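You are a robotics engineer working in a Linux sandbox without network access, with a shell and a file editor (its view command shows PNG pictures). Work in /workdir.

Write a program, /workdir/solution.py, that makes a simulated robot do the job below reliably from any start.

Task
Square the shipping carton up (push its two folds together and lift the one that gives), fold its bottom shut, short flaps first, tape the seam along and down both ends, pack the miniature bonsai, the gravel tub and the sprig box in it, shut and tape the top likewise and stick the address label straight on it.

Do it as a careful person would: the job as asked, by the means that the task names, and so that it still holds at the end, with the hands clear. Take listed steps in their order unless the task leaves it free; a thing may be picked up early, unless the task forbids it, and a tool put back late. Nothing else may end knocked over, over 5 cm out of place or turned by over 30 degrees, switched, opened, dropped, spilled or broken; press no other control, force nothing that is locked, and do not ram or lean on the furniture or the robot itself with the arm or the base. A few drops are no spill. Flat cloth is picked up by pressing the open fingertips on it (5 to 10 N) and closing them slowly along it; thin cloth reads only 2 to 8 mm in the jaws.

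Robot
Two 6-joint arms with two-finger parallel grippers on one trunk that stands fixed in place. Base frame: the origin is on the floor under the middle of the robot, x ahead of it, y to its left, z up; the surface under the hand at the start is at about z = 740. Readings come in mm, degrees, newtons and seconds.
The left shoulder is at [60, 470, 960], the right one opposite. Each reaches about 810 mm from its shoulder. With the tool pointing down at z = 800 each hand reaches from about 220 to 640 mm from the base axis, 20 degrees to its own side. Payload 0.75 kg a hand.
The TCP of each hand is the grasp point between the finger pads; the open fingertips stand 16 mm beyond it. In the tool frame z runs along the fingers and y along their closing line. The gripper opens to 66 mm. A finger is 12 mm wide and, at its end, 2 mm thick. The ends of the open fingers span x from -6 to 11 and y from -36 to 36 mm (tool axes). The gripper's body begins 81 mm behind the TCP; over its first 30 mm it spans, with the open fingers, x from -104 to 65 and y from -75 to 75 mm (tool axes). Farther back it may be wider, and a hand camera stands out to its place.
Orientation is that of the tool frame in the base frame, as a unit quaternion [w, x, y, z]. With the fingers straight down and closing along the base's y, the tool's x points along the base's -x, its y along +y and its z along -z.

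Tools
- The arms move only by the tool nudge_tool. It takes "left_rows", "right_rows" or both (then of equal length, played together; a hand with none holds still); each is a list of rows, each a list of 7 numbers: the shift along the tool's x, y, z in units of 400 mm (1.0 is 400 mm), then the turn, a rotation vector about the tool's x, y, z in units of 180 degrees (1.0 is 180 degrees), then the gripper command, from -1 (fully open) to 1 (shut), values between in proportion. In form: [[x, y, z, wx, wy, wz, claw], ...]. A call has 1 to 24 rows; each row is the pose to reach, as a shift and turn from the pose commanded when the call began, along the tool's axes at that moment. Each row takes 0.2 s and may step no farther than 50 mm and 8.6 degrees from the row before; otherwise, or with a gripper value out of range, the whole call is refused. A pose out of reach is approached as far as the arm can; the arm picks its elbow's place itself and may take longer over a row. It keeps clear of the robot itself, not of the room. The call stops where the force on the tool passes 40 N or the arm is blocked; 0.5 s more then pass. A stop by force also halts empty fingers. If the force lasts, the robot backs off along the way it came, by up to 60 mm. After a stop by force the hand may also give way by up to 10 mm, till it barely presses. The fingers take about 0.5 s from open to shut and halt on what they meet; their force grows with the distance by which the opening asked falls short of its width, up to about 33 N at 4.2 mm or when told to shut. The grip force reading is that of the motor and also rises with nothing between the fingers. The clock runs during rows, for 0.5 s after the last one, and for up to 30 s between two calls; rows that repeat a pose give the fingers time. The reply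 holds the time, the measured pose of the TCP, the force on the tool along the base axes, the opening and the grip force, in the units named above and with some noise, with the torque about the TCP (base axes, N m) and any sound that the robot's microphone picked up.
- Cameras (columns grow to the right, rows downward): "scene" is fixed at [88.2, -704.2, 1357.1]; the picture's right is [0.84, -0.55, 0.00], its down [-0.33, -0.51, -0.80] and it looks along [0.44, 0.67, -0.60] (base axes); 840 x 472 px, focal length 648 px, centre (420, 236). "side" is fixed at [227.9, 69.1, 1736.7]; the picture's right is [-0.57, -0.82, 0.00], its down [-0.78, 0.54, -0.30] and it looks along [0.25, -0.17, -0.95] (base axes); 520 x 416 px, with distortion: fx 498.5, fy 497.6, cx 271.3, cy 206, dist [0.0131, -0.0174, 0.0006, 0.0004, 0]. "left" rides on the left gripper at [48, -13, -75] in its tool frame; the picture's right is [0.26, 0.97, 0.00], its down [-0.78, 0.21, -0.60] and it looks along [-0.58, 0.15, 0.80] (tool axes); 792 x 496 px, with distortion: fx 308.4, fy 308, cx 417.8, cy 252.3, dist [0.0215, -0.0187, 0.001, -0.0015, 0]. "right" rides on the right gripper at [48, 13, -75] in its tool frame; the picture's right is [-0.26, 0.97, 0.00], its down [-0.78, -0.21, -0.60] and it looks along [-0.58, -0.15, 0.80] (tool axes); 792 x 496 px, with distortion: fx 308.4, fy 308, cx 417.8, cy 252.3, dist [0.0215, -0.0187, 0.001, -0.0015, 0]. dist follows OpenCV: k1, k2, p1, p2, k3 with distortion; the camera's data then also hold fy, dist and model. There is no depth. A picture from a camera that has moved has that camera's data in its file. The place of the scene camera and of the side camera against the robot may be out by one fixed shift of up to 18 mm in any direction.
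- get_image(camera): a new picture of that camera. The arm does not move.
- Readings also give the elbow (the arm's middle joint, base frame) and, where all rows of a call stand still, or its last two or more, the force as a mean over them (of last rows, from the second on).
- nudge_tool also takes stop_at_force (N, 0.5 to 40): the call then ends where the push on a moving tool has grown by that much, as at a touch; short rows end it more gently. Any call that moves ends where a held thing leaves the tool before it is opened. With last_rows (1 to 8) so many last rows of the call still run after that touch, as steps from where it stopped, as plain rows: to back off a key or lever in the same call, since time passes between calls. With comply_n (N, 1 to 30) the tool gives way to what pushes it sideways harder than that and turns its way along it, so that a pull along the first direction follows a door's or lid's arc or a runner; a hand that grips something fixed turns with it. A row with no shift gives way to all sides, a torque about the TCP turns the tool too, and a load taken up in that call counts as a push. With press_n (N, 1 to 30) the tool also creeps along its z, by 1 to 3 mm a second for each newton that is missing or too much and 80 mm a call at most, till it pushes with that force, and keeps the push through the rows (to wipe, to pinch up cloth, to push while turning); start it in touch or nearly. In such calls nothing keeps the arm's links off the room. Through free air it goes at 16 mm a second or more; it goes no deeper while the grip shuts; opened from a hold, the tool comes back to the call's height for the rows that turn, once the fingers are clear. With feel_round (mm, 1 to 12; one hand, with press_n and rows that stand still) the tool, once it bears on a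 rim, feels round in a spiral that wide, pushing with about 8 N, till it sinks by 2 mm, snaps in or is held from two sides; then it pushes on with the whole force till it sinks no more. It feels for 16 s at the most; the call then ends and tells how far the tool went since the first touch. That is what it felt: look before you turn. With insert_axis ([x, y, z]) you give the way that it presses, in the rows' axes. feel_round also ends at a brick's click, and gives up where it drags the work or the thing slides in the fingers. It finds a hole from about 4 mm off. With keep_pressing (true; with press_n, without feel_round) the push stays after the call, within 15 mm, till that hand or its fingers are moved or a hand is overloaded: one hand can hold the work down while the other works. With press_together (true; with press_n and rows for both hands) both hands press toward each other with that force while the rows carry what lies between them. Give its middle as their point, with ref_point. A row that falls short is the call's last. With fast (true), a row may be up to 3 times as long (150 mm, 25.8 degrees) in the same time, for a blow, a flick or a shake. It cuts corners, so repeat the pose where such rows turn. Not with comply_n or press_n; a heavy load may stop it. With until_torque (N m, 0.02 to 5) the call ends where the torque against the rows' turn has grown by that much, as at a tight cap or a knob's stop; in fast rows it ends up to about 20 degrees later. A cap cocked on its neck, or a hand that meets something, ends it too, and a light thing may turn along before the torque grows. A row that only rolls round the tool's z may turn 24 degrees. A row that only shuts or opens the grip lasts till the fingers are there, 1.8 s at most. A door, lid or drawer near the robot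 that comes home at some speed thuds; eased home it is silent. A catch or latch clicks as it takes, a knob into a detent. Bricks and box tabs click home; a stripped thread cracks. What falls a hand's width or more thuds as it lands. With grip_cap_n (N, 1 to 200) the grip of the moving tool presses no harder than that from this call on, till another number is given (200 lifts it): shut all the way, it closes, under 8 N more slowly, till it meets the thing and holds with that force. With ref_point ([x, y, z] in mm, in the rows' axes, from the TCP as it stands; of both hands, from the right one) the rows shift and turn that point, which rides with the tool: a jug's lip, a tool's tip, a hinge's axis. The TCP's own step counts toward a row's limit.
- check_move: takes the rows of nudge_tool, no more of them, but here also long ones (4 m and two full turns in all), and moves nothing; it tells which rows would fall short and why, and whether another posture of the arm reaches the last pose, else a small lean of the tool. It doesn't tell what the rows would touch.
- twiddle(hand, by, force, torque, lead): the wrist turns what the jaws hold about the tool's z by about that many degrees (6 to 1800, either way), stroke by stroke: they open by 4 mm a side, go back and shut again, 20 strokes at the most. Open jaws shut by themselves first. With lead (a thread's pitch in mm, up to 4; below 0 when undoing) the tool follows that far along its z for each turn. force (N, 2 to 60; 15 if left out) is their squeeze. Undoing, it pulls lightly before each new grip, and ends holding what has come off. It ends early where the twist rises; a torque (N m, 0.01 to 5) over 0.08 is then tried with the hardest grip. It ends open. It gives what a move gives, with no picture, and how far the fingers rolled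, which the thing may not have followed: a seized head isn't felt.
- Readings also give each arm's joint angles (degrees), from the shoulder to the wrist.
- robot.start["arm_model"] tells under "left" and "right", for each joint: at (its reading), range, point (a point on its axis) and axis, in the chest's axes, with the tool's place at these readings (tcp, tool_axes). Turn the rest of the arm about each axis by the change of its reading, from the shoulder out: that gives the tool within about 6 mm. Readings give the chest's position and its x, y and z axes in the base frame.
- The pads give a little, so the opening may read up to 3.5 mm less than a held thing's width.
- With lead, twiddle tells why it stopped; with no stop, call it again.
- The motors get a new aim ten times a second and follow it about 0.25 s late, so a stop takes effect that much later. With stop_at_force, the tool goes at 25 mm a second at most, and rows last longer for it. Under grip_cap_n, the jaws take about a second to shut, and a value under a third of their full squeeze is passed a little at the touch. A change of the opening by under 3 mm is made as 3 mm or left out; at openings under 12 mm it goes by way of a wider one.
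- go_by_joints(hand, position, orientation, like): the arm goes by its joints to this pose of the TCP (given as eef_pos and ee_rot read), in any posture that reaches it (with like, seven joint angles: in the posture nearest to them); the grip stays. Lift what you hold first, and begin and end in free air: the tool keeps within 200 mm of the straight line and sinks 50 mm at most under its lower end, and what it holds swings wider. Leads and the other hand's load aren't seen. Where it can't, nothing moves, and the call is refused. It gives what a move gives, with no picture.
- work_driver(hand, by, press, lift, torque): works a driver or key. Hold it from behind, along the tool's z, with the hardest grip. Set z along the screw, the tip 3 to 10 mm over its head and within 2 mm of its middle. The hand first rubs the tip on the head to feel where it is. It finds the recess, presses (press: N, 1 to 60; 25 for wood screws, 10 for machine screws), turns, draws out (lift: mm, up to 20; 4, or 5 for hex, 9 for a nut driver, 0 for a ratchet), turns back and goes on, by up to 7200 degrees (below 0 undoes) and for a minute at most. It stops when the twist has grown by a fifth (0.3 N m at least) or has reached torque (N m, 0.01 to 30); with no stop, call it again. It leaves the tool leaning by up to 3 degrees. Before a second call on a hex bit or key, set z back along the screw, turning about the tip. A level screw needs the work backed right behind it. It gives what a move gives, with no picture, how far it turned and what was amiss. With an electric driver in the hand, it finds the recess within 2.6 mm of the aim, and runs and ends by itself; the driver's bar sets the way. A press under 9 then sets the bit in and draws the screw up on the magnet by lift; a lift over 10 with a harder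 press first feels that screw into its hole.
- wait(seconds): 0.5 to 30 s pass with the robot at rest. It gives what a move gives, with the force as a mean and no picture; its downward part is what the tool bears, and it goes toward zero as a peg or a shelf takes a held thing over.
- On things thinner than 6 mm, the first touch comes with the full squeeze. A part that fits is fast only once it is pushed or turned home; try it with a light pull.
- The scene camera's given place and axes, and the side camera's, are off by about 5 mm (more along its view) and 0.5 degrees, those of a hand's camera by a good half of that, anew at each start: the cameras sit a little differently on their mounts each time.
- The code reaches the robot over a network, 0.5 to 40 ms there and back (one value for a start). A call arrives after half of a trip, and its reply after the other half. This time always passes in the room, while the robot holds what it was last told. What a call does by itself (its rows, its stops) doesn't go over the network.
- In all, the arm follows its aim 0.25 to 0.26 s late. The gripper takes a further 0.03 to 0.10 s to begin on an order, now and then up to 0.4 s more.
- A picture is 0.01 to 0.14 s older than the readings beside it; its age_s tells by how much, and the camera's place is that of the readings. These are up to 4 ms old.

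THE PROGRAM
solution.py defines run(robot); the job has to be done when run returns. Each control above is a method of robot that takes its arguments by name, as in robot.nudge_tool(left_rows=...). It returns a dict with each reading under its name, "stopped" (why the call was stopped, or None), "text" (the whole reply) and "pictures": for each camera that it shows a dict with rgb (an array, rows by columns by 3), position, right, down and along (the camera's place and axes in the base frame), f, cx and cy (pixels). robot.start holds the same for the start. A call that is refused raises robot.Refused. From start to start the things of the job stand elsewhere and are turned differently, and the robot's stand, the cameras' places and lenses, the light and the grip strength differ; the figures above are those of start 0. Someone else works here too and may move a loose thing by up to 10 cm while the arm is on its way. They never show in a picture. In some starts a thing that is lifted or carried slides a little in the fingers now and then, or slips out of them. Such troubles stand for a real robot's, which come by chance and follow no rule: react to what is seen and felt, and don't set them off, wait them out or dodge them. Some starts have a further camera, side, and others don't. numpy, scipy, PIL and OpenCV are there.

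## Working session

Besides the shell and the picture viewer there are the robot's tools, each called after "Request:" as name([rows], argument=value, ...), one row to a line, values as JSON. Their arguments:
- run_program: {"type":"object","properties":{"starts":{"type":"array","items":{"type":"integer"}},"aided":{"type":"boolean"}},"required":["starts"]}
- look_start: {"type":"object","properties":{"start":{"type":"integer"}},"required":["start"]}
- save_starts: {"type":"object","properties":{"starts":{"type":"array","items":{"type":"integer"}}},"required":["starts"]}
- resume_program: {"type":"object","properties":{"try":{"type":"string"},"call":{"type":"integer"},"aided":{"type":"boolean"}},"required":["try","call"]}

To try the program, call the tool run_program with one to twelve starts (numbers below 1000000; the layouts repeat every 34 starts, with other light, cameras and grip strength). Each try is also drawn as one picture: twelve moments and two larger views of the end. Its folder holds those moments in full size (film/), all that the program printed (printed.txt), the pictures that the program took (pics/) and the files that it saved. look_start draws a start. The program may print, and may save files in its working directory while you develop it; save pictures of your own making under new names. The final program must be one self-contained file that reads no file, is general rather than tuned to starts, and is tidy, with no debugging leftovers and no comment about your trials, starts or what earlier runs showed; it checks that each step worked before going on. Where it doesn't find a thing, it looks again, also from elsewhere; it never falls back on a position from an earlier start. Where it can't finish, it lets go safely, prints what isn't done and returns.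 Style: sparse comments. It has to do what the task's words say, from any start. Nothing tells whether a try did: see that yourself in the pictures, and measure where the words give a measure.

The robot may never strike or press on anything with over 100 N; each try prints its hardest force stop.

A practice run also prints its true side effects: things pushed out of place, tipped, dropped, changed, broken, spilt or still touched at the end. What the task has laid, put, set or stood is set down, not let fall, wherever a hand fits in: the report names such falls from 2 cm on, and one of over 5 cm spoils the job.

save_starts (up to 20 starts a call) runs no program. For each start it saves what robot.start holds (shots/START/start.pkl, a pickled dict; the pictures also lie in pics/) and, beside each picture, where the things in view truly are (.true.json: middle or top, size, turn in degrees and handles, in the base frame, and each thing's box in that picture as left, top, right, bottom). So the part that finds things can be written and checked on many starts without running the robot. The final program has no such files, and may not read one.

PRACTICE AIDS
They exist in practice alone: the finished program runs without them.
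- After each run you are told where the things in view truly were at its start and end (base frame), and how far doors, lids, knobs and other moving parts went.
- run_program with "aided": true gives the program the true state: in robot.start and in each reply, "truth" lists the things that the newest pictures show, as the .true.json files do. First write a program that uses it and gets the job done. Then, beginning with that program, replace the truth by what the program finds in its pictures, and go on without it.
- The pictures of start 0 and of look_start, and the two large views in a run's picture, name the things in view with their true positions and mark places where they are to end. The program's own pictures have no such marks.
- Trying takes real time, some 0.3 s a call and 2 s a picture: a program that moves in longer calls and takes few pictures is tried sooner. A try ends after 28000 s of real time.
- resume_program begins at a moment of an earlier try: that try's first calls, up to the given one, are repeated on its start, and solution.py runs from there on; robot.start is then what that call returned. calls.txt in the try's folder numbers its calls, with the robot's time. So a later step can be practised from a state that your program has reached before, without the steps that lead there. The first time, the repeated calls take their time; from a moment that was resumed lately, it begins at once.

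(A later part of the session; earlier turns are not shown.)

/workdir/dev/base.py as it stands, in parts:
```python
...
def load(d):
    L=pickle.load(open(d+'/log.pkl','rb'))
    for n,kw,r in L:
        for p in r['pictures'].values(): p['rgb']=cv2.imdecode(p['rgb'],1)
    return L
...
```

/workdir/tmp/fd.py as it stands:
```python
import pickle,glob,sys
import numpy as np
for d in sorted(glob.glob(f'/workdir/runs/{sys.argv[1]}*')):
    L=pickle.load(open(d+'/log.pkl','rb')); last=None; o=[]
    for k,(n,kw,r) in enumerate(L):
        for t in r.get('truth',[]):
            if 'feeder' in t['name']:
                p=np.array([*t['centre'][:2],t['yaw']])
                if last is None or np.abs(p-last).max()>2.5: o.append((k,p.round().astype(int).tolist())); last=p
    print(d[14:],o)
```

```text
truly, at the start (base frame, mm): shipping carton middle [420.0, -168.0, 742.0], turned -91.0 degrees; miniature bonsai middle [497.0, 26.0, 783.0], turned -38.0 degrees; shipping carton inside top [371.0, -167.0, 818.0], turned -91.0 degrees; gravel tub middle [311.0, -4.0, 771.0], turned -116.0 degrees; sprig box middle [422.0, 232.0, 757.0], turned 98.0 degrees; address label middle [531.0, 196.0, 815.0], turned -62.0 degrees; shipping carton front bottom flap middle [327.0, -166.0, 742.0], turned to 0.0 degrees (shut 90.0, open 0.0); shipping carton left bottom flap middle [331.0, -131.0, 748.0], turned to 0.0 degrees (shut 90.0, open 0.0); shipping carton left wall middle [421.0, -132.0, 748.0], turned to 2.0 degrees (shut 90.0, open 0.0); shipping carton back bottom flap middle [325.0, -316.0, 751.0], turned to 0.0 degrees (shut 90.0, open 0.0); shipping carton back wall middle [419.0, -317.0, 751.0], turned to 178.0 degrees (shut 90.0, open 0.0); shipping carton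 left top flap middle [511.0, -134.0, 748.0], turned to 0.0 degrees (shut 90.0, open 0.0); shipping carton front top flap middle [514.0, -169.0, 742.0], turned to 0.0 degrees (shut 90.0, open 0.0); shipping carton back top flap middle [512.0, -319.0, 751.0], turned to 0.0 degrees (shut 90.0, open 0.0); label feeder middle [554.0, 208.0, 777.0], turned -62.0 degrees
truly, at the end (base frame, mm): shipping carton middle [439.0, -124.0, 797.0], turned -48.0 degrees; miniature bonsai middle [391.0, -184.0, 788.0], turned 148.0 degrees; shipping carton inside top [382.0, -175.0, 748.0], turned -48.0 degrees; gravel tub middle [435.0, -234.0, 778.0], turned 70.0 degrees; sprig box middle [344.0, -131.0, 765.0], turned 131.0 degrees; address label middle [362.0, -190.0, 855.0], turned -139.0 degrees; shipping carton right top flap middle [431.0, -231.0, 849.0], turned to 89.9 degrees (shut 90.0, open 0.0); shipping carton back top flap middle [354.0, -202.0, 853.0], turned to 90.3 degrees (shut 90.0, open 0.0); shipping carton back wall middle [326.0, -227.0, 797.0], turned to 90.6 degrees (shut 90.0, open 0.0); shipping carton right wall middle [457.0, -259.0, 797.0], turned to 89.4 degrees (shut 90.0, open 0.0); shipping carton front top flap middle [411.0, -149.0, 853.0], turned to 90.2 degrees (shut 90.0, open 0.0); shipping carton left top flap middle [334.0, -121.0, 849.0], turned to 89.9 degrees (shut 90.0, open 0.0); shipping carton back bottom flap middle [354.0, -202.0, 742.0], turned to 90.0 degrees (shut 90.0, open 0.0); shipping carton left wall middle [308.0, -92.0, 797.0], turned to 89.4 degrees (shut 90.0, open 0.0); label feeder middle [554.0, 208.0, 777.0], turned -62.0 degrees; shipping carton front bottom flap middle [411.0, -149.0, 742.0], turned to 90.0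 degrees (shut 90.0, open 0.0)
truly, parts that move: shipping carton front bottom flap turns from 90 (shut) to 0 (open) degrees: 0 at the start, -3.3 to 90.3 on the way, 90 at the end; shipping carton left bottom flap turns from 90 (shut) to 0 (open) degrees: 0 at the start, 0 to 141.3 on the way, 89.7 at the end; shipping carton left wall turns from 90 (shut) to 0 (open) degrees: 2 at the start, 2 to 134 on the way, 89.4 at the end; shipping carton back bottom flap turns from 90 (shut) to 0 (open) degrees: 0 at the start, -4.3 to 90.3 on the way, 90 at the end; shipping carton back wall turns from 90 (shut) to 0 (open) degrees: 178 at the start, 46 to 178 on the way, 90.6 at the end; shipping carton left top flap turns from 90 (shut) to 0 (open) degrees: 0 at the start, 0 to 141.4 on the way, 89.9 at the end; shipping carton front top flap turns from 90 (shut) to 0 (open) degrees: 0 at the start, -45 to 90.3 on the way, 90.2 at the end; shipping carton back top flap turns from 90 (shut) to 0 (open) degrees: 0 at the start, -45.1 to 90.3 on the way, 90.3 at the end
```

```bash
cd /workdir; cp -r src bak/src_139; ./out 139 'Trouble|Not done' 170; python3 tmp/fd.py 139 | grep '), ('
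```

```text
# runs/139_start267
Trouble in the step "make room for the carton": the gravel tub was missed
# runs/139_start268
Trouble in the step "tape the bottom": stopped in row 3 (right hand): the held thing left the tool; the commanded pose is now the measured one
Trouble in the step "put the tape gun back": stopped in row 1 (right hand): the held thing left the tool; the commanded pose is now the measured one
# runs/139_start269
# runs/139_start270
# runs/139_start271
# runs/139_start272
Trouble in the step "tape the bottom": stopped in row 1 (left hand): the held thing left the tool; the commanded pose is now the measured one
Trouble in the step "tape the bottom": stopped in row 8 (right hand): the held thing left the tool; the commanded pose is now the measured one
Trouble in the step "pack the sprig box": stopped in row 5 (left hand): the held thing left the tool; the commanded pose is now the measured one
# runs/139_start274
# runs/139_start275
Trouble in the step "pack the gravel tub": stopped in row 6 (left hand): the held thing left the tool; the commanded pose is now the measured one
# runs/139_start276
Trouble in the step "pack the bonsai": the left hand cannot reach [390.   5. 984.]
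# runs/139_start277
Trouble in the step "put the tape gun back again": stopped in row 8 (right hand): the held thing left the tool; the commanded pose is now the measured one
# runs/139_start279
Trouble in the step "pack the sprig box": the sprig box was missed
# runs/139_start280
```

```bash
cd /workdir && grep -v '^ *$' runs/139_start276/out.txt | awk '/== 9 /,/== 13/' | cut -c1-150; grep -v '^ *$' runs/139_start267/out.txt | grep -B4 -A6 Trouble | cut -c1-150;  grep -v '^ *$' runs/139_start279/out.txt | grep -B4 -A8 Trouble | cut -c1-150
```

```text
== 9 spread the top flaps #583 rss 332 cpu 85
583 station <405,85,-90.0 s90.0B 0,0,-20,-20> 37 10,10,8.3,10,10,8.9,10,10,10,10,10
594 track 3 <385,7,-94.8 s92.4B 0,0,0,0> 89 1.2 |T 382,11.5 y-95 t90 ft1 lw88
604 pinch 2.4,2.4
604 slide <385,7,-94.8 s92.4B 0,0,0,0> <405,85,-90.0 s92.4B 0,0,0,0> 0 17.9,8.1,-7.3,-23,-40
608 splayed l:1.7,0.8,0.6 r:-1.4,1.1,0.1 |T 402,90 y-90 t90 kt-45 ft-44 lw88
615 track 3 <408,89,-90.7 s89.7B 0,0,-20,-20> 92 2.3 |T 402,90 y-90 t90 kt-20 ft-20 lw88
617 track 4 <408,90,-90.7 s91.7B 0,0,-19.8,-19.9> 93 0.9 |T 402,90 y-90 t90 kt-20 ft-20 lw88
== 10 pack the sprig box #617 rss 332 cpu 107
620 take sprig box 370,312,-3.4 |T 364,314,757 y-4 t0 0,0,36,20
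622 miss l:0.3,1.5,1.2
625 opening 49
631 track 3 <407,86,-90.1 s90.7B 0,0,-19.8,-19.9> 93 1.7 |T 402,90 y-90 t90 kt-20 ft-20 lw88
633 track 4 <406,89,-90.3 s91.8B 0,0,-19.8,-19.9> 86 0.8 |T 402,90 y-90 t90 kt-20 ft-20 lw88
639 in l:-0.3,0.1,-0.3 r:0.2,3.2,1.2 |T 401,144,887 y-90 t0
645 low l:0.9,0.1,0.7 r:0.6,3.8,1.7 |T 403,144,779 y-90 t1
648 l:1.2,0,0.9
652 out l:0.7,1.1,-0.8 r:0.7,4.7,2.1 |uvz -64,1,-32 y0 t0
== 11 pack the gravel tub #653 rss 332 cpu 108
656 take gravel tub 556,426,0 |T 549,429,771 y117 t0 60,21,58,0
658 miss l:0,1.6,0.8
660 opening 51
667 track 3 <405,89,-90.4 s91.8B 0,0,-19.8,-19.9> 94 0.6 |T 402,90 y-90 t90 kt-20 ft-20 lw88
674 in l:-0.1,-0.1,-0.6 r:0.7,5.3,2.2 |T 400,23,898 y149 t4
680 low l:-0.8,0.2,-0.3 r:0.7,5.3,2.1 |T 400,24,790 y149 t4
683 l:-1.1,-1.5,4.6
687 out l:0.5,0.3,-1.5 r:0.7,5.4,1.9 |uvz 78,-5,-19 y-31 t0
== 12 pack the bonsai #688 rss 332 cpu 109
691 take bonsai 501,311,0 |T 493,314,783 y114 t0 340,2,34,0
693 miss l:0.9,-0.3,1.6
695 opening 52
702 track 3 <376,-45,-94.7 s91.8B 0,0,-19.8,-19.9> 91 0.5 |T 374,-43 y-94 t90 kt-20 ft-20 lt4 lw88
Trouble in the step "pack the bonsai": the left hand cannot reach [390.   5. 984.]
pack:1447 move:224 play:190 commands:166
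724 review <377,-45,-94.4 s91.4B 2.2,1,-19.5,-19.9> 90 |T 374,-43 y-94 t90 kt-20 ft-20 lt2 lw88
732 not found bonsai 372,198,0 0 372,198,0 0 3,3,3 |T 500,218,766 y165 t90
732 found bonsai on its side 502,213,-100 77 504,217,-105 60 3,3,3 |T 500,218,766 y165 t90
736 take bonsai on its side 506,214,-105 |T 500,218,766 y165 t90 0,0,26,-15
738 miss l:0.1,1.7,1.5
740 opening 52
746 parked bonsai on its side 500,310,-95 20
750 take bonsai on its side 502,310,-96 |T 494,313,766 y175 t90 0,40,26,-15
752 miss l:0.4,1.5,-0.1
755 opening 51
761 station <405,85,-90.0 s90.0B 0,0,-20,-20> 37 10,10,8.3,8.9,10,10,10,10,10
769 track 3 <374,-47,-94.6 s92.3B 2.2,1,-19.5,-19.9> 95 1.1 |T 374,-43 y-94 t90 kt-20 ft-20 lt2 lw88
780 pinch 2.4
780 slide <374,-47,-94.6 s92.3B 2.2,1,-19.5,-19.9> <405,85,-90.0 s91.4B 0,0,-20,-20> 0 9.5,1.4,-13.3,-29,-45
788 track 3 <411,84,-93.3 s90.5B 2.2,1,-20,-19.9> 87 2.3 |T 406,90 y-93 t90 kt-20 ft-20 lt1 lw88
795 track 4 <411,89,-93.0 s91.5B 2.2,1,-18.7,-19.9> 82 0.8 |T 406,90 y-93 t90 kt-20 ft-20 lt1 lw88
799 take bonsai 503,312,0 |T 495,314,783 y131 t0 340,2,34,0
801 miss l:1.5,-0.4,0.3
805 opening 53
810 track 3 <408,86,-92.8 s91.5B 2.2,1,-18.7,-19.9> 76 4.1 |T 406,90 y-93 t90 kt-20 ft-20 lt1 lw88
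812 track 4 <409,87,-92.9 s91.7B 2.2,1,-18.7,-19.9> 86 1 |T 406,90 y-93 t90 kt-20 ft-20 lt1 lw88
817 in l:-0.6,0.4,-0.2 r:1.5,-1.9,-6.7 |T 404,73,911 y-122 t0
820 low l:0.3,0,-0.9 r:1.6,-1.2,-6 |T 405,73,799 y-122 t1
823 l:0,-0.1,4.3
827 out l:0.5,1.2,-7.5 r:1.5,-0.5,-5.4 |uvz 14.5,-0.2,-9 y-29 t5
== 13 fold the top flaps #828 rss 332 cpu 139
82 parked bonsai 430,310,26 20
85 take gravel tub 291,63,0 |T 288,58,771 y5 t0 300,0,45,0
87 miss l:-1,-0.3,0
88 opening 27
Trouble in the step "make room for the carton": the gravel tub was missed
make_room:909 park:899 take:834
110 review <421,-90,-94.7 s2.4L 0,0,0,0> 97 |T 416,-97 y-96 t0 
115 found gravel tub 376,103,0 80 371,103,-1 100 3,3,3 |T 367,96,771 y3 t0
115 not found gravel tub on its side 206,-7.3,-180 33 206,-7.3,-180 0 3,3,3 |T 367,96,771 y3 t0
118 take gravel tub 370,103,0 |T 367,96,771 y3 t0 320,0,45,0
120 miss l:0.3,1.1,1.1
== 10 pack the sprig box #565 rss 361 cpu 91
569 take sprig box 361,392,25 |T 361,387,757 y24 t0 180,0,36,20
571 miss l:1,-0.6,0
572 opening 30
Trouble in the step "pack the sprig box": the sprig box was missed
pack:1443 take:834
594 review <345,54,-99.6 s92.9B 0.1,-0.2,-20,-21> 96 |T 342,49 y-100 t90 kt-20 ft-21 lw87
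602 found sprig box 451,417,30 42 453,420,25 89 3,3,3 |T 453,414,757 y24 t0
602 found sprig box on its side 451,417,30 39 449,424,25 62 3,3,3 |T 453,414,757 y24 t0
605 take sprig box 451,419,25 |T 453,414,757 y24 t0 0,0,36,20
607 miss l:0.8,1,0.9
609 opening 49
614 track 3 <346,54,-100.0 s92.4B 0.1,-0.2,-20,-21> 86 0.8 |T 342,49 y-100 t90 kt-20 ft-21 lw87
```

```bash
cd /workdir && python3 tmp/v.py 139_start276 688 735; python3 - <<'E'
import pickle,numpy as np
L=pickle.load(open('/workdir/runs/139_start276/log.pkl','rb'))
for k in range(690,712):
    n,kw,r=L[k]
    t=[(np.round(x['centre']).tolist(),x.get('tilt')) for x in r.get('truth',[]) if 'bonsai' in x['name']]
    print(k,n,kw.get('camera') or len(kw.get('left_rows',[])),r.get('t'),r.get('left_eef_pos'),r.get('left_opening'),r.get('left_force'),r.get('heard'),r.get('stopped'),t)
E
python3 tmp/v.py 139_start276 2 640 691 700 701 702
```

```text
688l 690l 691s 700s 701l 702r 711s 714l 717r 720l 723r 725l 727l 729l 731l 732s 735l
690 get_image left None None None None None None [([493.0, 314.0, 783.0], 0)]
691 get_image scene None None None None None None [([493.0, 314.0, 783.0], 0)]
692 nudge_tool 1 877.4 [499.6, 316.6, 836.5] 66.0 [1.7, -0.4, 0.9] None None [([493.0, 314.0, 783.0], 0)]
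693 nudge_tool 4 878.7 [496.3, 317.5, 776.3] 66.0 [0.3, 0.4, 2.1] None None [([493.0, 314.0, 783.0], 0)]
694 nudge_tool 1 879.4 [495.6, 318.1, 773.9] 66.0 [1.2, -1.1, 1.3] None None [([493.0, 314.0, 783.0], 0)]
695 nudge_tool 6 881.1 [494.4, 318.6, 773.0] 51.6 [-2.3, 1.0, -0.1] None None [([494.0, 316.0, 783.0], 0)]
696 nudge_tool 11 883.8 [495.3, 319.6, 982.1] 50.0 [-0.9, 1.4, -2.6] None None [([491.0, 319.0, 939.0], 3)]
697 nudge_tool 16 887.6 [406.8, 83.5, 985.2] 49.6 [-6.0, 7.7, -3.6] None None [([400.0, 84.0, 942.0], 24)]
698 nudge_tool 1 888.3 [406.6, 83.5, 985.3] 49.6 [-4.7, 6.5, -2.8] None None [([399.0, 84.0, 942.0], 24)]
699 nudge_tool 1 889.0 [406.6, 82.5, 985.1] 49.6 [5.5, -5.0, 0.7] None None [([400.0, 83.0, 942.0], 25)]
700 get_image scene None None None None None None [([400.0, 83.0, 942.0], 25)]
701 get_image left None None None None None None [([400.0, 83.0, 942.0], 25)]
702 get_image right None None None None None None [([400.0, 83.0, 942.0], 25)]
703 nudge_tool 0 891.2 [406.1, 82.1, 985.3] 49.6 [4.7, -4.3, 0.3] None None [([399.0, 83.0, 942.0], 25)]
704 nudge_tool 1 891.9 [404.3, 81.3, 993.8] 49.6 [-5.6, 7.3, -4.0] None None [([398.0, 82.0, 951.0], 26)]
705 nudge_tool 0 893.0 [404.2, 81.2, 994.1] 49.6 [-3.8, 6.4, -3.2] None None [([398.0, 82.0, 951.0], 26)]
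706 nudge_tool 1 893.7 [404.3, 80.9, 997.0] 49.6 [-5.2, 5.1, -3.6] None None [([398.0, 82.0, 954.0], 25)]
707 nudge_tool 0 894.4 [404.3, 81.0, 997.1] 49.6 [-4.9, 4.9, -4.1] None None [([398.0, 82.0, 954.0], 25)]
708 nudge_tool 16 898.2 [497.0, 319.1, 883.9] 49.2 [5.9, -2.7, -2.1] None None [([505.0, 314.0, 841.0], 24)]
709 nudge_tool 8 901.1 [497.2, 319.1, 778.9] 42.8 [2.2, -0.6, -1.3] None stopped in row 8 (left hand): the held thing left the tool; the commanded pose is now the measured one [([516.0, 310.0, 783.0], 0)]
710 nudge_tool 0 903.8 [496.2, 319.9, 778.9] 42.8 [-1.4, 0.3, -0.5] None None [([515.0, 310.0, 783.0], 0)]
711 get_image scene None None None None None None [([515.0, 310.0, 783.0], 0)]
```

View /workdir/tmp/m.png

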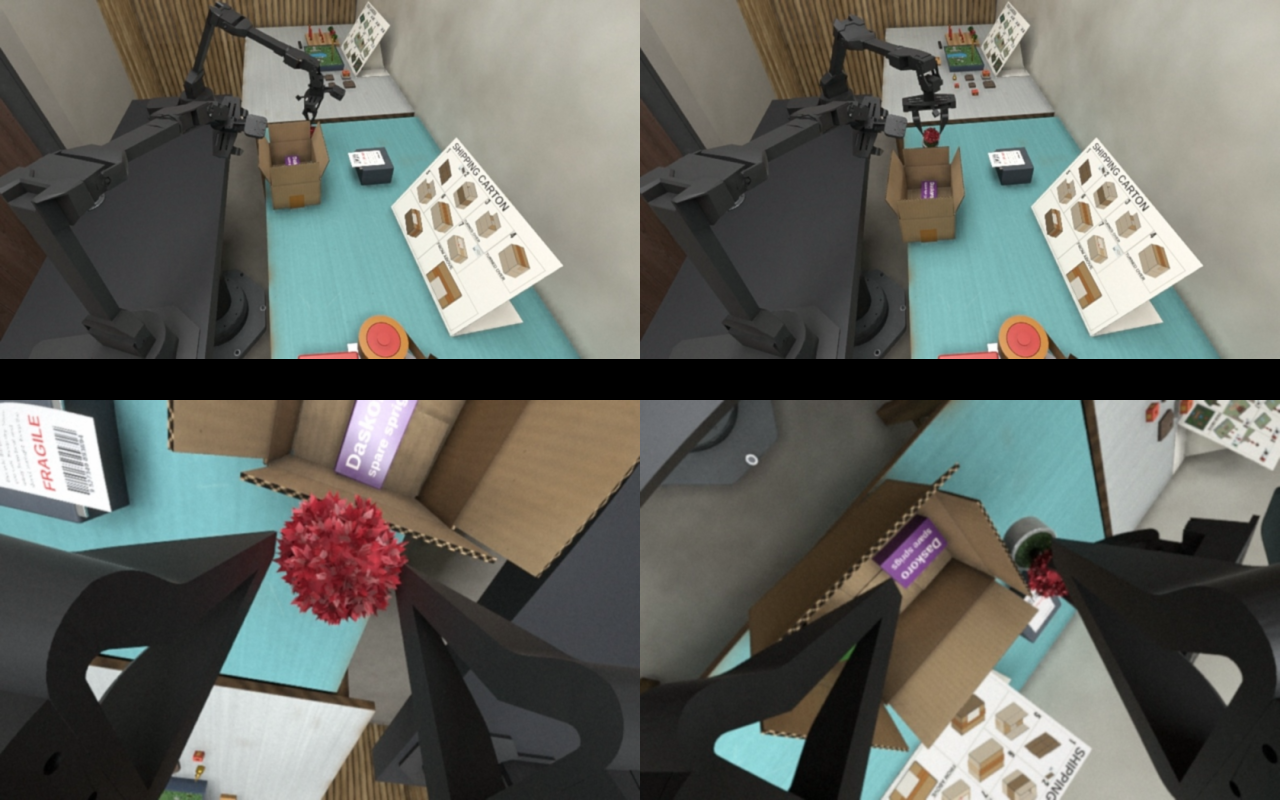

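```bash
cd /workdir; cat src/k_pack.py; cat src/f_clear.py
```

```text
#: Packing
SLOTS={'sprig box':(-62,0,7.5),'gravel tub':(79,180,7.5),'bonsai':(17,180,4.5)}
SPLAYED={'left':'back','right':'front'}
def splay_pose(carton,hand,style,angle,back=0.):
    """A hand pinching the top edge of a long flap."""
    lean,roll=style; upward=UP*cos(angle)-carton.wall(SPLAYED[hand])[1]*sin(angle); along=-SIDE[hand]*carton.d
    return carton.flap(SPLAYED[hand],angle,66+back,0,np.interp(lean,[35,55],[20,45])*SIDE[hand]),frame(along*sin(lean)-upward*cos(lean),cross(upward,along))@rz(roll)
def splay_move(hand,goal=None):
    def path(carton,style):
        first=getattr(carton,SPLAYED[hand]); last=carton.toward(goal or carton,1)
        return [splay_pose(carton,hand,style,first,35),splay_pose(carton,hand,style,first),*(splay_pose(last,hand,style,angle) for angle in(first,-22,-45))]
    return Move(hand,path,list(product((55,45,35),(0,180))),44)
def in_carton(carton,name,place,style,u):
    """An item's place in the carton, with the heading that spares the wrist a long turn."""
    head=place[2]+bearing(carton.mid-shoulder('left'))-bearing(spot(place)-shoulder('left'))
    return np.array([*carton.at(u,0,0)[:2],head+wrap(carton.head+SLOTS[KIND[name]][1]-style[0]-head)])
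def lowering(carton,name,place,style):
    """From over the rim to the carton's floor, passing clear of the end walls."""
    u,_,floor=SLOTS[KIND[name]]; clear=np.clip(u,-52,68)
    return [above(grasp_pose(in_carton(carton,name,place,style,u),style),z) for u,z in((min(clear,20),OVER_FLAPS),(clear,130),(clear,floor+14),(u,floor+4),(u,floor))]
def packing(carton,name,place,style):
    over=in_carton(carton,name,place,style,np.clip(SLOTS[KIND[name]][0],-52,20))
    return [*(above(grasp_pose(place,style),z) for z in(0,100)),*carrying(place,over,style,OVER_FLAPS)]
def pack_move(name,place):
    def path(carton,style): return [grasp_pose(place,style,95),*packing(carton,name,place,style)[::2],*lowering(carton,name,place,style)[:3]]
    return Move('left',path,grasp_styles('left',name,place,True),66,(name,),2)
def packing_place(rig):
    splayed=Carton(375,25,-80,closed_below=True).but(front=-20,back=-20)
    return station(rig,[*(pack_move(name,rig.places[name]) for name in items_out(rig)),*map(splay_move,HANDS),*FLAP_MOVES],splayed,range(345,466,15),range(-20,101,15),range(-100,-64,5))
def is_splayed(carton): return max(carton.front,carton.back)<-10
def splay(rig):
    """Carries the carton to where it is packed and bends its long flaps outward, to let the gripper in."""
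    if is_splayed(rig.carton): return
    goal=packing_place(rig); within_reach(rig,[splay_move(hand,goal) for hand in HANDS],packing_place); carton,*styles=approach(rig,*(splay_move(hand,goal) for hand in HANDS)); goal=carton.toward(goal.but(shear=carton.shear),1)
    def poses(state,t=0.,back=0.): return {h:splay_pose(state,h,style,getattr(carton,SPLAYED[h])*(1-t)-45*t,back) for h,style in zip(HANDS,styles)}
    def follow(steps): rig.play({h:[step[h] for step in steps] for h in HANDS})
    rig.move_both(poses(carton,0,30)); rig.settle(*HANDS); rig.move_both(poses(carton),15); rig.settle(*HANDS); pinch(rig,HANDS)
    slide(rig,goal,poses,12)
    for hand in HANDS: out=goal.wall(SPLAYED[hand])[1]; rig[hand].exert(out*3-UP*2,cross(UP,out)*.35)
    follow([poses(goal,t) for t in np.linspace(0,1,10)[1:]]); rig.wait(5); DBG_LOOK('splayed')
    for hand in HANDS: rig[hand].exert(); rig[hand].held=None
    follow([poses(goal,t) for t in np.linspace(1,.45,6)[1:]]); rig.grip(HANDS,24,3); rig.move_both(poses(goal,.45,50),15); expect(rig,goal.but(front=-20,back=-20))
    rest(rig,'right')
    if not is_splayed(track(rig,loose=('front','back'))): raise Trouble('the long flaps do not stay out')
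def is_packed(rig,name):
    """Whether the item's colour is seen inside the carton."""
    carton=rig.carton; points=np.array([[carton.at(u,v,-20) for u in range(-100,101,5)] for v in range(-65,66,5)])
    def seen(views): return any((view.past(carton).votes(THINGS[name].marks[0][0],points)[0]>0).sum()>25 for view in views)
    return seen(rig.look('left')) or seen(look_at(rig,'left',carton.mid,distances=(330,400),downs=(88,78)))
def pack(rig,item):
    if item in rig.packed: return
    if not can_make(rig,[pack_move(known_as(rig,item),rig.places[item])]): make_room(rig)
    name=known_as(rig,item); move=pack_move(name,rig.places[name]); within_reach(rig,[move],packing_place); least=min(move.best(rig,rig.carton)[0],0)-5
    def plan(place):
        rating,style=pack_move(name,place).best(rig,rig.carton)
        if rating<least: raise Trouble(f'the {item} has been moved to where it cannot be packed from')
        return [style]
    style,=take(rig,'left',name,plan); place=rig.places[name]
    path=packing(rig.carton,name,place,style); rig.move('left',*path[2],step=20); rig.play({'left':path[3:]}); rig.settle('left',tolerance=2,tries=2)
    carton=rig.carton
    if apart(carton,track(rig,('right',)))>20 or not rig.packed: carton=rig.carton
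    expect(rig,carton); path=lowering(carton,name,place,style); rig.move('left',*path[0]); rig.move('left',*path[1],step=20); rig.settle('left'); DBG_LOOK('in',of=item,cam='left')
    rig.move('left',*path[2],step=10); rig.settle('left'); DBG_LOOK('low',of=item,cam='left'); set_down(rig,'left',path[4]); DBG(MISS('left'))
    rig.move('left',*path[2]); rig.move('left',*path[1],step=25); rig.move('left',*path[0],step=25); DBG_LOOK('out',inside=item,cam='left')
    if not is_packed(rig,item): raise Trouble(f'the {item} is not in the carton')
    rig.packed.append(item)

#: Making room
PACKING={'sprig box':(0,36,20),'gravel tub':(21,58,0),'bonsai':(2,34,0)}
CARRYING={'sprig box':24,'gravel tub':45,'bonsai':28}
OVER_FLAPS=210
GYRATION=100.
ROLLED={'gravel tub on its side':14,'bonsai on its side':-15}
def grasp_pose(place,style,back=0.):
    turn,lean,height,offset=style; head=place[2]+turn; R=orient(head,90+lean)
    return spot(place,height)+level(head)*offset-R[:,2]*back,R
def grasp_styles(hand,name,place,packing=False):
    """Ways to take an item (turn, lean, height, offset), the most natural first."""
    natural=bearing(spot(place)-shoulder(hand))-place[2]
    item=KIND[name]; turns=sorted((0,180) if item=='sprig box' or name in ROLLED else range(0,360,20),key=lambda turn:abs(wrap(turn-natural)))
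    if name in ROLLED: return [(turn,lean,26,ROLLED[name]*cos(turn)) for lean in(0,-20,20,-35,35) for turn in turns]
    ways=[(lean,CARRYING[item],offset) for offset in((0,24,-24) if item=='sprig box' else(0,)) for lean in(0,-20,20,-35,35,-48,42)]
    return [(turn,*way) for way in([PACKING[item]] if packing else ways) for turn in turns]
def grasp_move(hand,name,place,packing=False):
    def path(_,style): return [*(grasp_pose(place,style,back) for back in(95,0)),*(above(grasp_pose(place,style),lift) for lift in(100,OVER_FLAPS) if packing)]
    return Move(hand,path,grasp_styles(hand,name,place,packing),66,(name,),2)
def parking_line(rig): return min(310,rig.ground[:,1].max()-30)
def best_grasp(rig,hand,name,place,beside=None):
    """How well an item can be taken now, or later with the open carton standing that far beside the parking line."""
    return grasp_move(hand,name,place,bool(beside)).best(rig,Carton(375,parking_line(rig)-beside,-90,closed_below=True).but(front=-20,back=-20) if beside else rig.carton)[0]
def carrying(place,goal,style,lift):
    n=int(max(norm((goal-place)[:2])/35,abs(goal[2]-place[2])/7))+2
    return [above(grasp_pose(place+(goal-place)*t,style),lift) for t in np.linspace(0,1,n)]
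def take(rig,hand,name,plan):
    """Takes hold of an item. plan gives the style, and whatever goes with it, for the item's place; that is returned."""
    rig.astray.add(KIND[name]); place,planned=close_in(rig,hand,name,plan,lambda place,planned:[grasp_pose(place,planned[0],back) for back in(95,0)],66); style=planned[0]
    DBG('take',name,place,TRUE(KIND[name]),style); rig.move(hand,*grasp_pose(place,style,60)); rig.move(hand,*grasp_pose(place,style),step=15); DBG('miss',MISS(hand))
    if norm(rig[hand].miss)>11: raise Trouble(f'the fingers met something on their way to the {name}')
    rig.settle(hand,tolerance=1.5); rig.grip([hand],0,6,10); DBG('opening',rig[hand].opening)
    if not -12<rig[hand].opening-2*THINGS[name].bounds[0][1][1]<6: rig.grip([hand],66); raise Trouble(f'the {name} was missed')
    del rig.things[name]; rig[hand].hold(name,(0,0,25,45)); rig[hand].exert(UP); rig[hand].taken_at=rig[hand].aim
    return planned
def set_down(rig,hand,pose):
    rig.move(hand,*above(pose,4),step=15); rig[hand].exert()
    if rig[hand].miss[2]<7: rig.move(hand,*above(pose,-2))
    if rig[hand].miss[2]>22: raise Trouble(f'the {rig[hand].held} does not go down')
    rig.grip([hand],66); rig.astray.discard(KIND[rig[hand].held]); rig[hand].hold(None)
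def put_back(rig,hand):
    name,pose=rig[hand].held,rig[hand].taken_at
    rig.travel(hand,above(pose,110),None,[pose]); set_down(rig,hand,pose); note(rig,name,rig.places[name]); rig.withdraw(**{hand:-pose[1][:,2]*95})
def standing_up(rig,hand,name,place):
    """A leaning grasp of an item on its side, the rating of that plan, and the pose, leaning the other way, that stands it up."""
    def rate(*at): return rig.rate(hand,[grasp_pose(*at,back) for back in(95,0)],66,(name,'table'),7)
    best=(None,-np.inf,None)
    for turn,lean,after in((180,-50,40),(0,40,-50)):
        style,upright=(turn,lean,26,ROLLED[name]*cos(turn)),(turn,after,CARRYING[KIND[name]],0); at_most=rate(place,style)
        for way,heading in product((0,25,-25),(0,30,-30,60,-60,90,-90,135,-135,180)):
            if at_most<=best[1]: break
            goal=place+np.r_[level(place[2])[:2]*way,heading]; best=max(best,(style,min(at_most,rate(goal,upright)),grasp_pose(goal,upright)),key=lambda option:option[1])
    return best
def stand_item(rig,name):
    """Stands an item up that has fallen over, after taking it to a free place if it is hemmed in."""
    def ease(hand): return standing_up(rig,hand,name,rig.places[name])[1]
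    for _ in range(3):
        if max(map(ease,HANDS))<0: park(rig,*next_to_park(rig,[name]))
    hand=max(HANDS,key=ease); arm=rig[hand]
    _,_,arm.taken_at=take(rig,hand,name,partial(standing_up,rig,hand,name))
    arm.held=KIND[name]; rig.places[arm.held]=np.r_[arm.taken_at[0][:2],0]; rig.shift(hand,UP*50,step=20); put_back(rig,hand)
def supposing(rig,name,place=(0,0,0)):
    """The scene as it would be with an item in another place, or gone."""
    other=copy(rig); other.things,other.places=dict(rig.things),dict(rig.places); note(other,name,place)
    return other
def readiness(rig,name): return min(0,best_grasp(rig,'left',name,rig.places[name],290)-3)
def parking(rig,hand,name,place):
    """The style of grasp, a good place out of the way and the height for carrying an item there. The right hand only passes items on."""
    others=[thing for other,thing in rig.things.items() if other!=name]; length,width,_=THINGS[name].bounds[0][1]; skip=(name,'table')
    def room(points): return np.min([block_gap(thing,points) for thing in others],0)
    line=parking_line(rig) if hand=='left' else 70; points=rig.ground[(room(rig.ground+UP*9)>width+12)&(rig.ground[:,1]>=line-120)]
    cost=norm(points-spot(place),axis=1)+6*np.maximum(80-room(points+UP*9),0)+5*np.maximum(line-points[:,1],0)*(hand=='left')+400*(points[:,1]<line-70)
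    least=min(5,best_grasp(rig,hand,name,place)); move=grasp_move(hand,name,place); points=points[np.argsort(cost)]; footprint=patch(-length,length,-width,width,9,12)
    styles=[style for style in move.styles if move.rate(rig,rig.carton,style)>=least]; near=(0,30,-30,60,-60)
    spared={other:readiness(supposing(rig,name),other) for other in items_out(rig) if other!=name and rig.places[other][1]>line-120}
    usual=product((245,290),[7],points[:120],near,[styles[:3]]); unusual=product([290],[4],points[::3],(*near,90,-90),[styles[:10]])
    for beside,enough,point,turn,styles in(*usual,*unusual):
        swing=bearing(point-shoulder(hand))-bearing(spot(place)-shoulder(hand)); goal=np.array([*point[:2],place[2]+swing+turn])
        if room(footprint@rz(goal[2]).T+point).min()<8: continue
        if(standing_up(rig,'left',name,goal)[1] if name in ROLLED else best_grasp(rig,'left',name,goal,beside*(hand=='left')))<enough: continue
        if any(readiness(supposing(rig,name,goal),other)<at_best for other,at_best in spared.items()): continue
        lift=20 if room(np.linspace(spot(place,20),point+UP*20,20))[2:].min()>=np.hypot(length,width) else 105
        for style in styles:
            if rig.rate(hand,carrying(place,goal,style,lift)[::3]+[grasp_pose(goal,style,back) for back in(0,95)],66,skip)>=least-2: return style,goal,lift
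    raise Trouble(f'there is no place for the {name}')
def next_to_park(rig,names):
    """The hand and the item to move now: one of those named, or a neighbour that hems it in."""
    def ease(job): return min(1,best_grasp(rig,*job,rig.places[job[1]]))
    jobs=list(product(HANDS,names)); most=max(map(ease,jobs))
    if most<-2:
        gain={name:max(best_grasp(supposing(rig,name),*job,rig.places[job[1]]) for job in jobs)-most for name in items_out(rig)}
        jobs+=[(hand,name) for name in sorted(gain,key=gain.get,reverse=True) for hand in HANDS if gain[name]>2]
    for hand,name in sorted(jobs,key=ease,reverse=True):
        with suppress(Trouble):
            if ease((hand,name))>-12 and parking(rig,hand,name,rig.places[name]): return hand,name
    raise Trouble(f'there is no way to move the {names[0]} aside')
def park(rig,hand,name):
    style,goal,lift=take(rig,hand,name,partial(parking,rig,hand,name))
    path=carrying(rig.places[name],goal,style,lift); rig.move(hand,*path[0],step=20); rig.play({hand:path}); set_down(rig,hand,grasp_pose(goal,style))
    note(rig,name,goal); rig.move(hand,*grasp_pose(goal,style,95),step=25); DBG('parked',name,goal,lift)
def make_room(rig):
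    """Moves the items to the left, the largest first, away from where the carton is worked on."""
    parked=[]
    for _ in range(8):
        items=sorted(items_out(rig),key=lambda name:(KIND[name]!='sprig box',-rig.places[name][1]))
        names=[name for name in items if name not in parked and rig.carton.lying and rig.places[name][1]<parking_line(rig)-15 or readiness(rig,name)<0]
        if not names: return
        hand,name=next_to_park(rig,names); park(rig,hand,name); parked+=[name]*(hand=='left')
    raise Trouble('the items are still in the way')
def shoved(carton,side,length,turn,t=1.):
    """The flat carton part way through a push along one of its axes."""
    head=carton.head+turn*t; x,y,_=carton.at(75,0,0)+level(carton.head+side+turn*t/2)*length*t-level(head)*75
    return carton.but(x=x,y=y,head=head)
def shoving(carton,side,length,turn,style):
    """Open fingertips push an edge, as far off its middle as the turn calls for, or press on top and drag."""
    on_top,*angles=style
    def pose(t,back=0.):
        now=shoved(carton,side,length,turn,t); head=now.head+side; depth=(136 if side%180 else 188)+back
        if on_top: return by_tip(now.at(75,0,12+back),orient(now.head+105,*angles))
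        R=orient(head,*angles); height=2.8+max(6*R[2,0],-11*R[2,0])
        return by_tip(now.at(75,0,height)-level(head)*depth-level(head+90)*GYRATION**2*np.radians(turn)/length,R)
    return [above(pose(0,14),55),pose(0,14),*(pose(t) for t in np.linspace(0,1,int(length/12)+3)),pose(1,14),above(pose(1,14),55)]
def shove_plans(carton,goal):
    """Sequences of one or two pushes (side, length, turn) that bring the flat carton to its goal, best first."""
    way=goal.at(75,0,0)-carton.at(75,0,0); wanted=goal.head-carton.head; plans=[]
    for side,corner,share in product((0,90,180,270),(90,-90),(1,.5,0)):
        sides,turns=(side,side+corner),(wanted*share,wanted*(1-share)); state=carton; plan=[]
        lengths=np.linalg.solve(np.array([level(carton.head+sides[k]+(turns[0]+wanted*k)/2)[:2] for k in(0,1)]).T,way[:2])
        for push,length,turn in zip(sides,lengths,turns):
            plan=plan+[(push,max(length,8,GYRATION**2*np.radians(abs(turn))/(135 if push%180 else 85)),turn)]; state=shoved(state,*plan[-1])
            if apart(state,goal)<min(16,apart(carton,goal)-6): plans.append((apart(state,goal)+8*len(plan),plan))
    return [plan for _,plan in sorted(plans)]
def shover(rig,carton,push,may_drag):
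    """The move for a push, if a hand can make it and the carton meets nothing on its way."""
    if min(footing(rig,shoved(carton,*push,t)) for t in(.3,.6,1))<min(0,footing(rig,carton)): return None
    ways=product((False,True) if may_drag and abs(push[2])<4 else(False,),HANDS[::-1])
    moves=(Move(hand,lambda carton,style:shoving(carton,*push,style)[::2],list(product((on_top,),(80,65,95,50,110),(0,180))),66) for on_top,hand in ways)
    return next((move for move in moves if move.best(rig,carton)[0]>=2),None)
def first_push(rig,may_drag,goal):
    """The first push of a feasible way to the goal, and its move."""
    for push,*later in shove_plans(rig.carton,goal):
        move=shover(rig,rig.carton,push,may_drag)
        if move and(not later or shover(rig,shoved(rig.carton,*push),later[0],may_drag)): return push,move
def shove(rig,push,move,lower):
    """Makes a push, with the fingertips that much lower than usual. Tells whether the carton moved."""
    hand=move.hand; carton,style=approach(rig,move); path=[above(pose,-lower) for pose in shoving(carton,*push,style)]; DBG('shove',hand,push,style,shoved(carton,*push))
    rig.move(hand,*path[1],step=25); rig.settle(hand,tolerance=2); rig[hand].exert(-UP*7*style[0])
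    rig.play({hand:rig[hand].line(*path[2],step=5)+path[3:-2]}); rig.settle(hand,tolerance=2,tries=2); rig[hand].exert()
    rig.play({hand:path[-2:]}); expect(rig,shoved(carton,*push))
    return apart(carton,track(rig,(hand,)))>4
```

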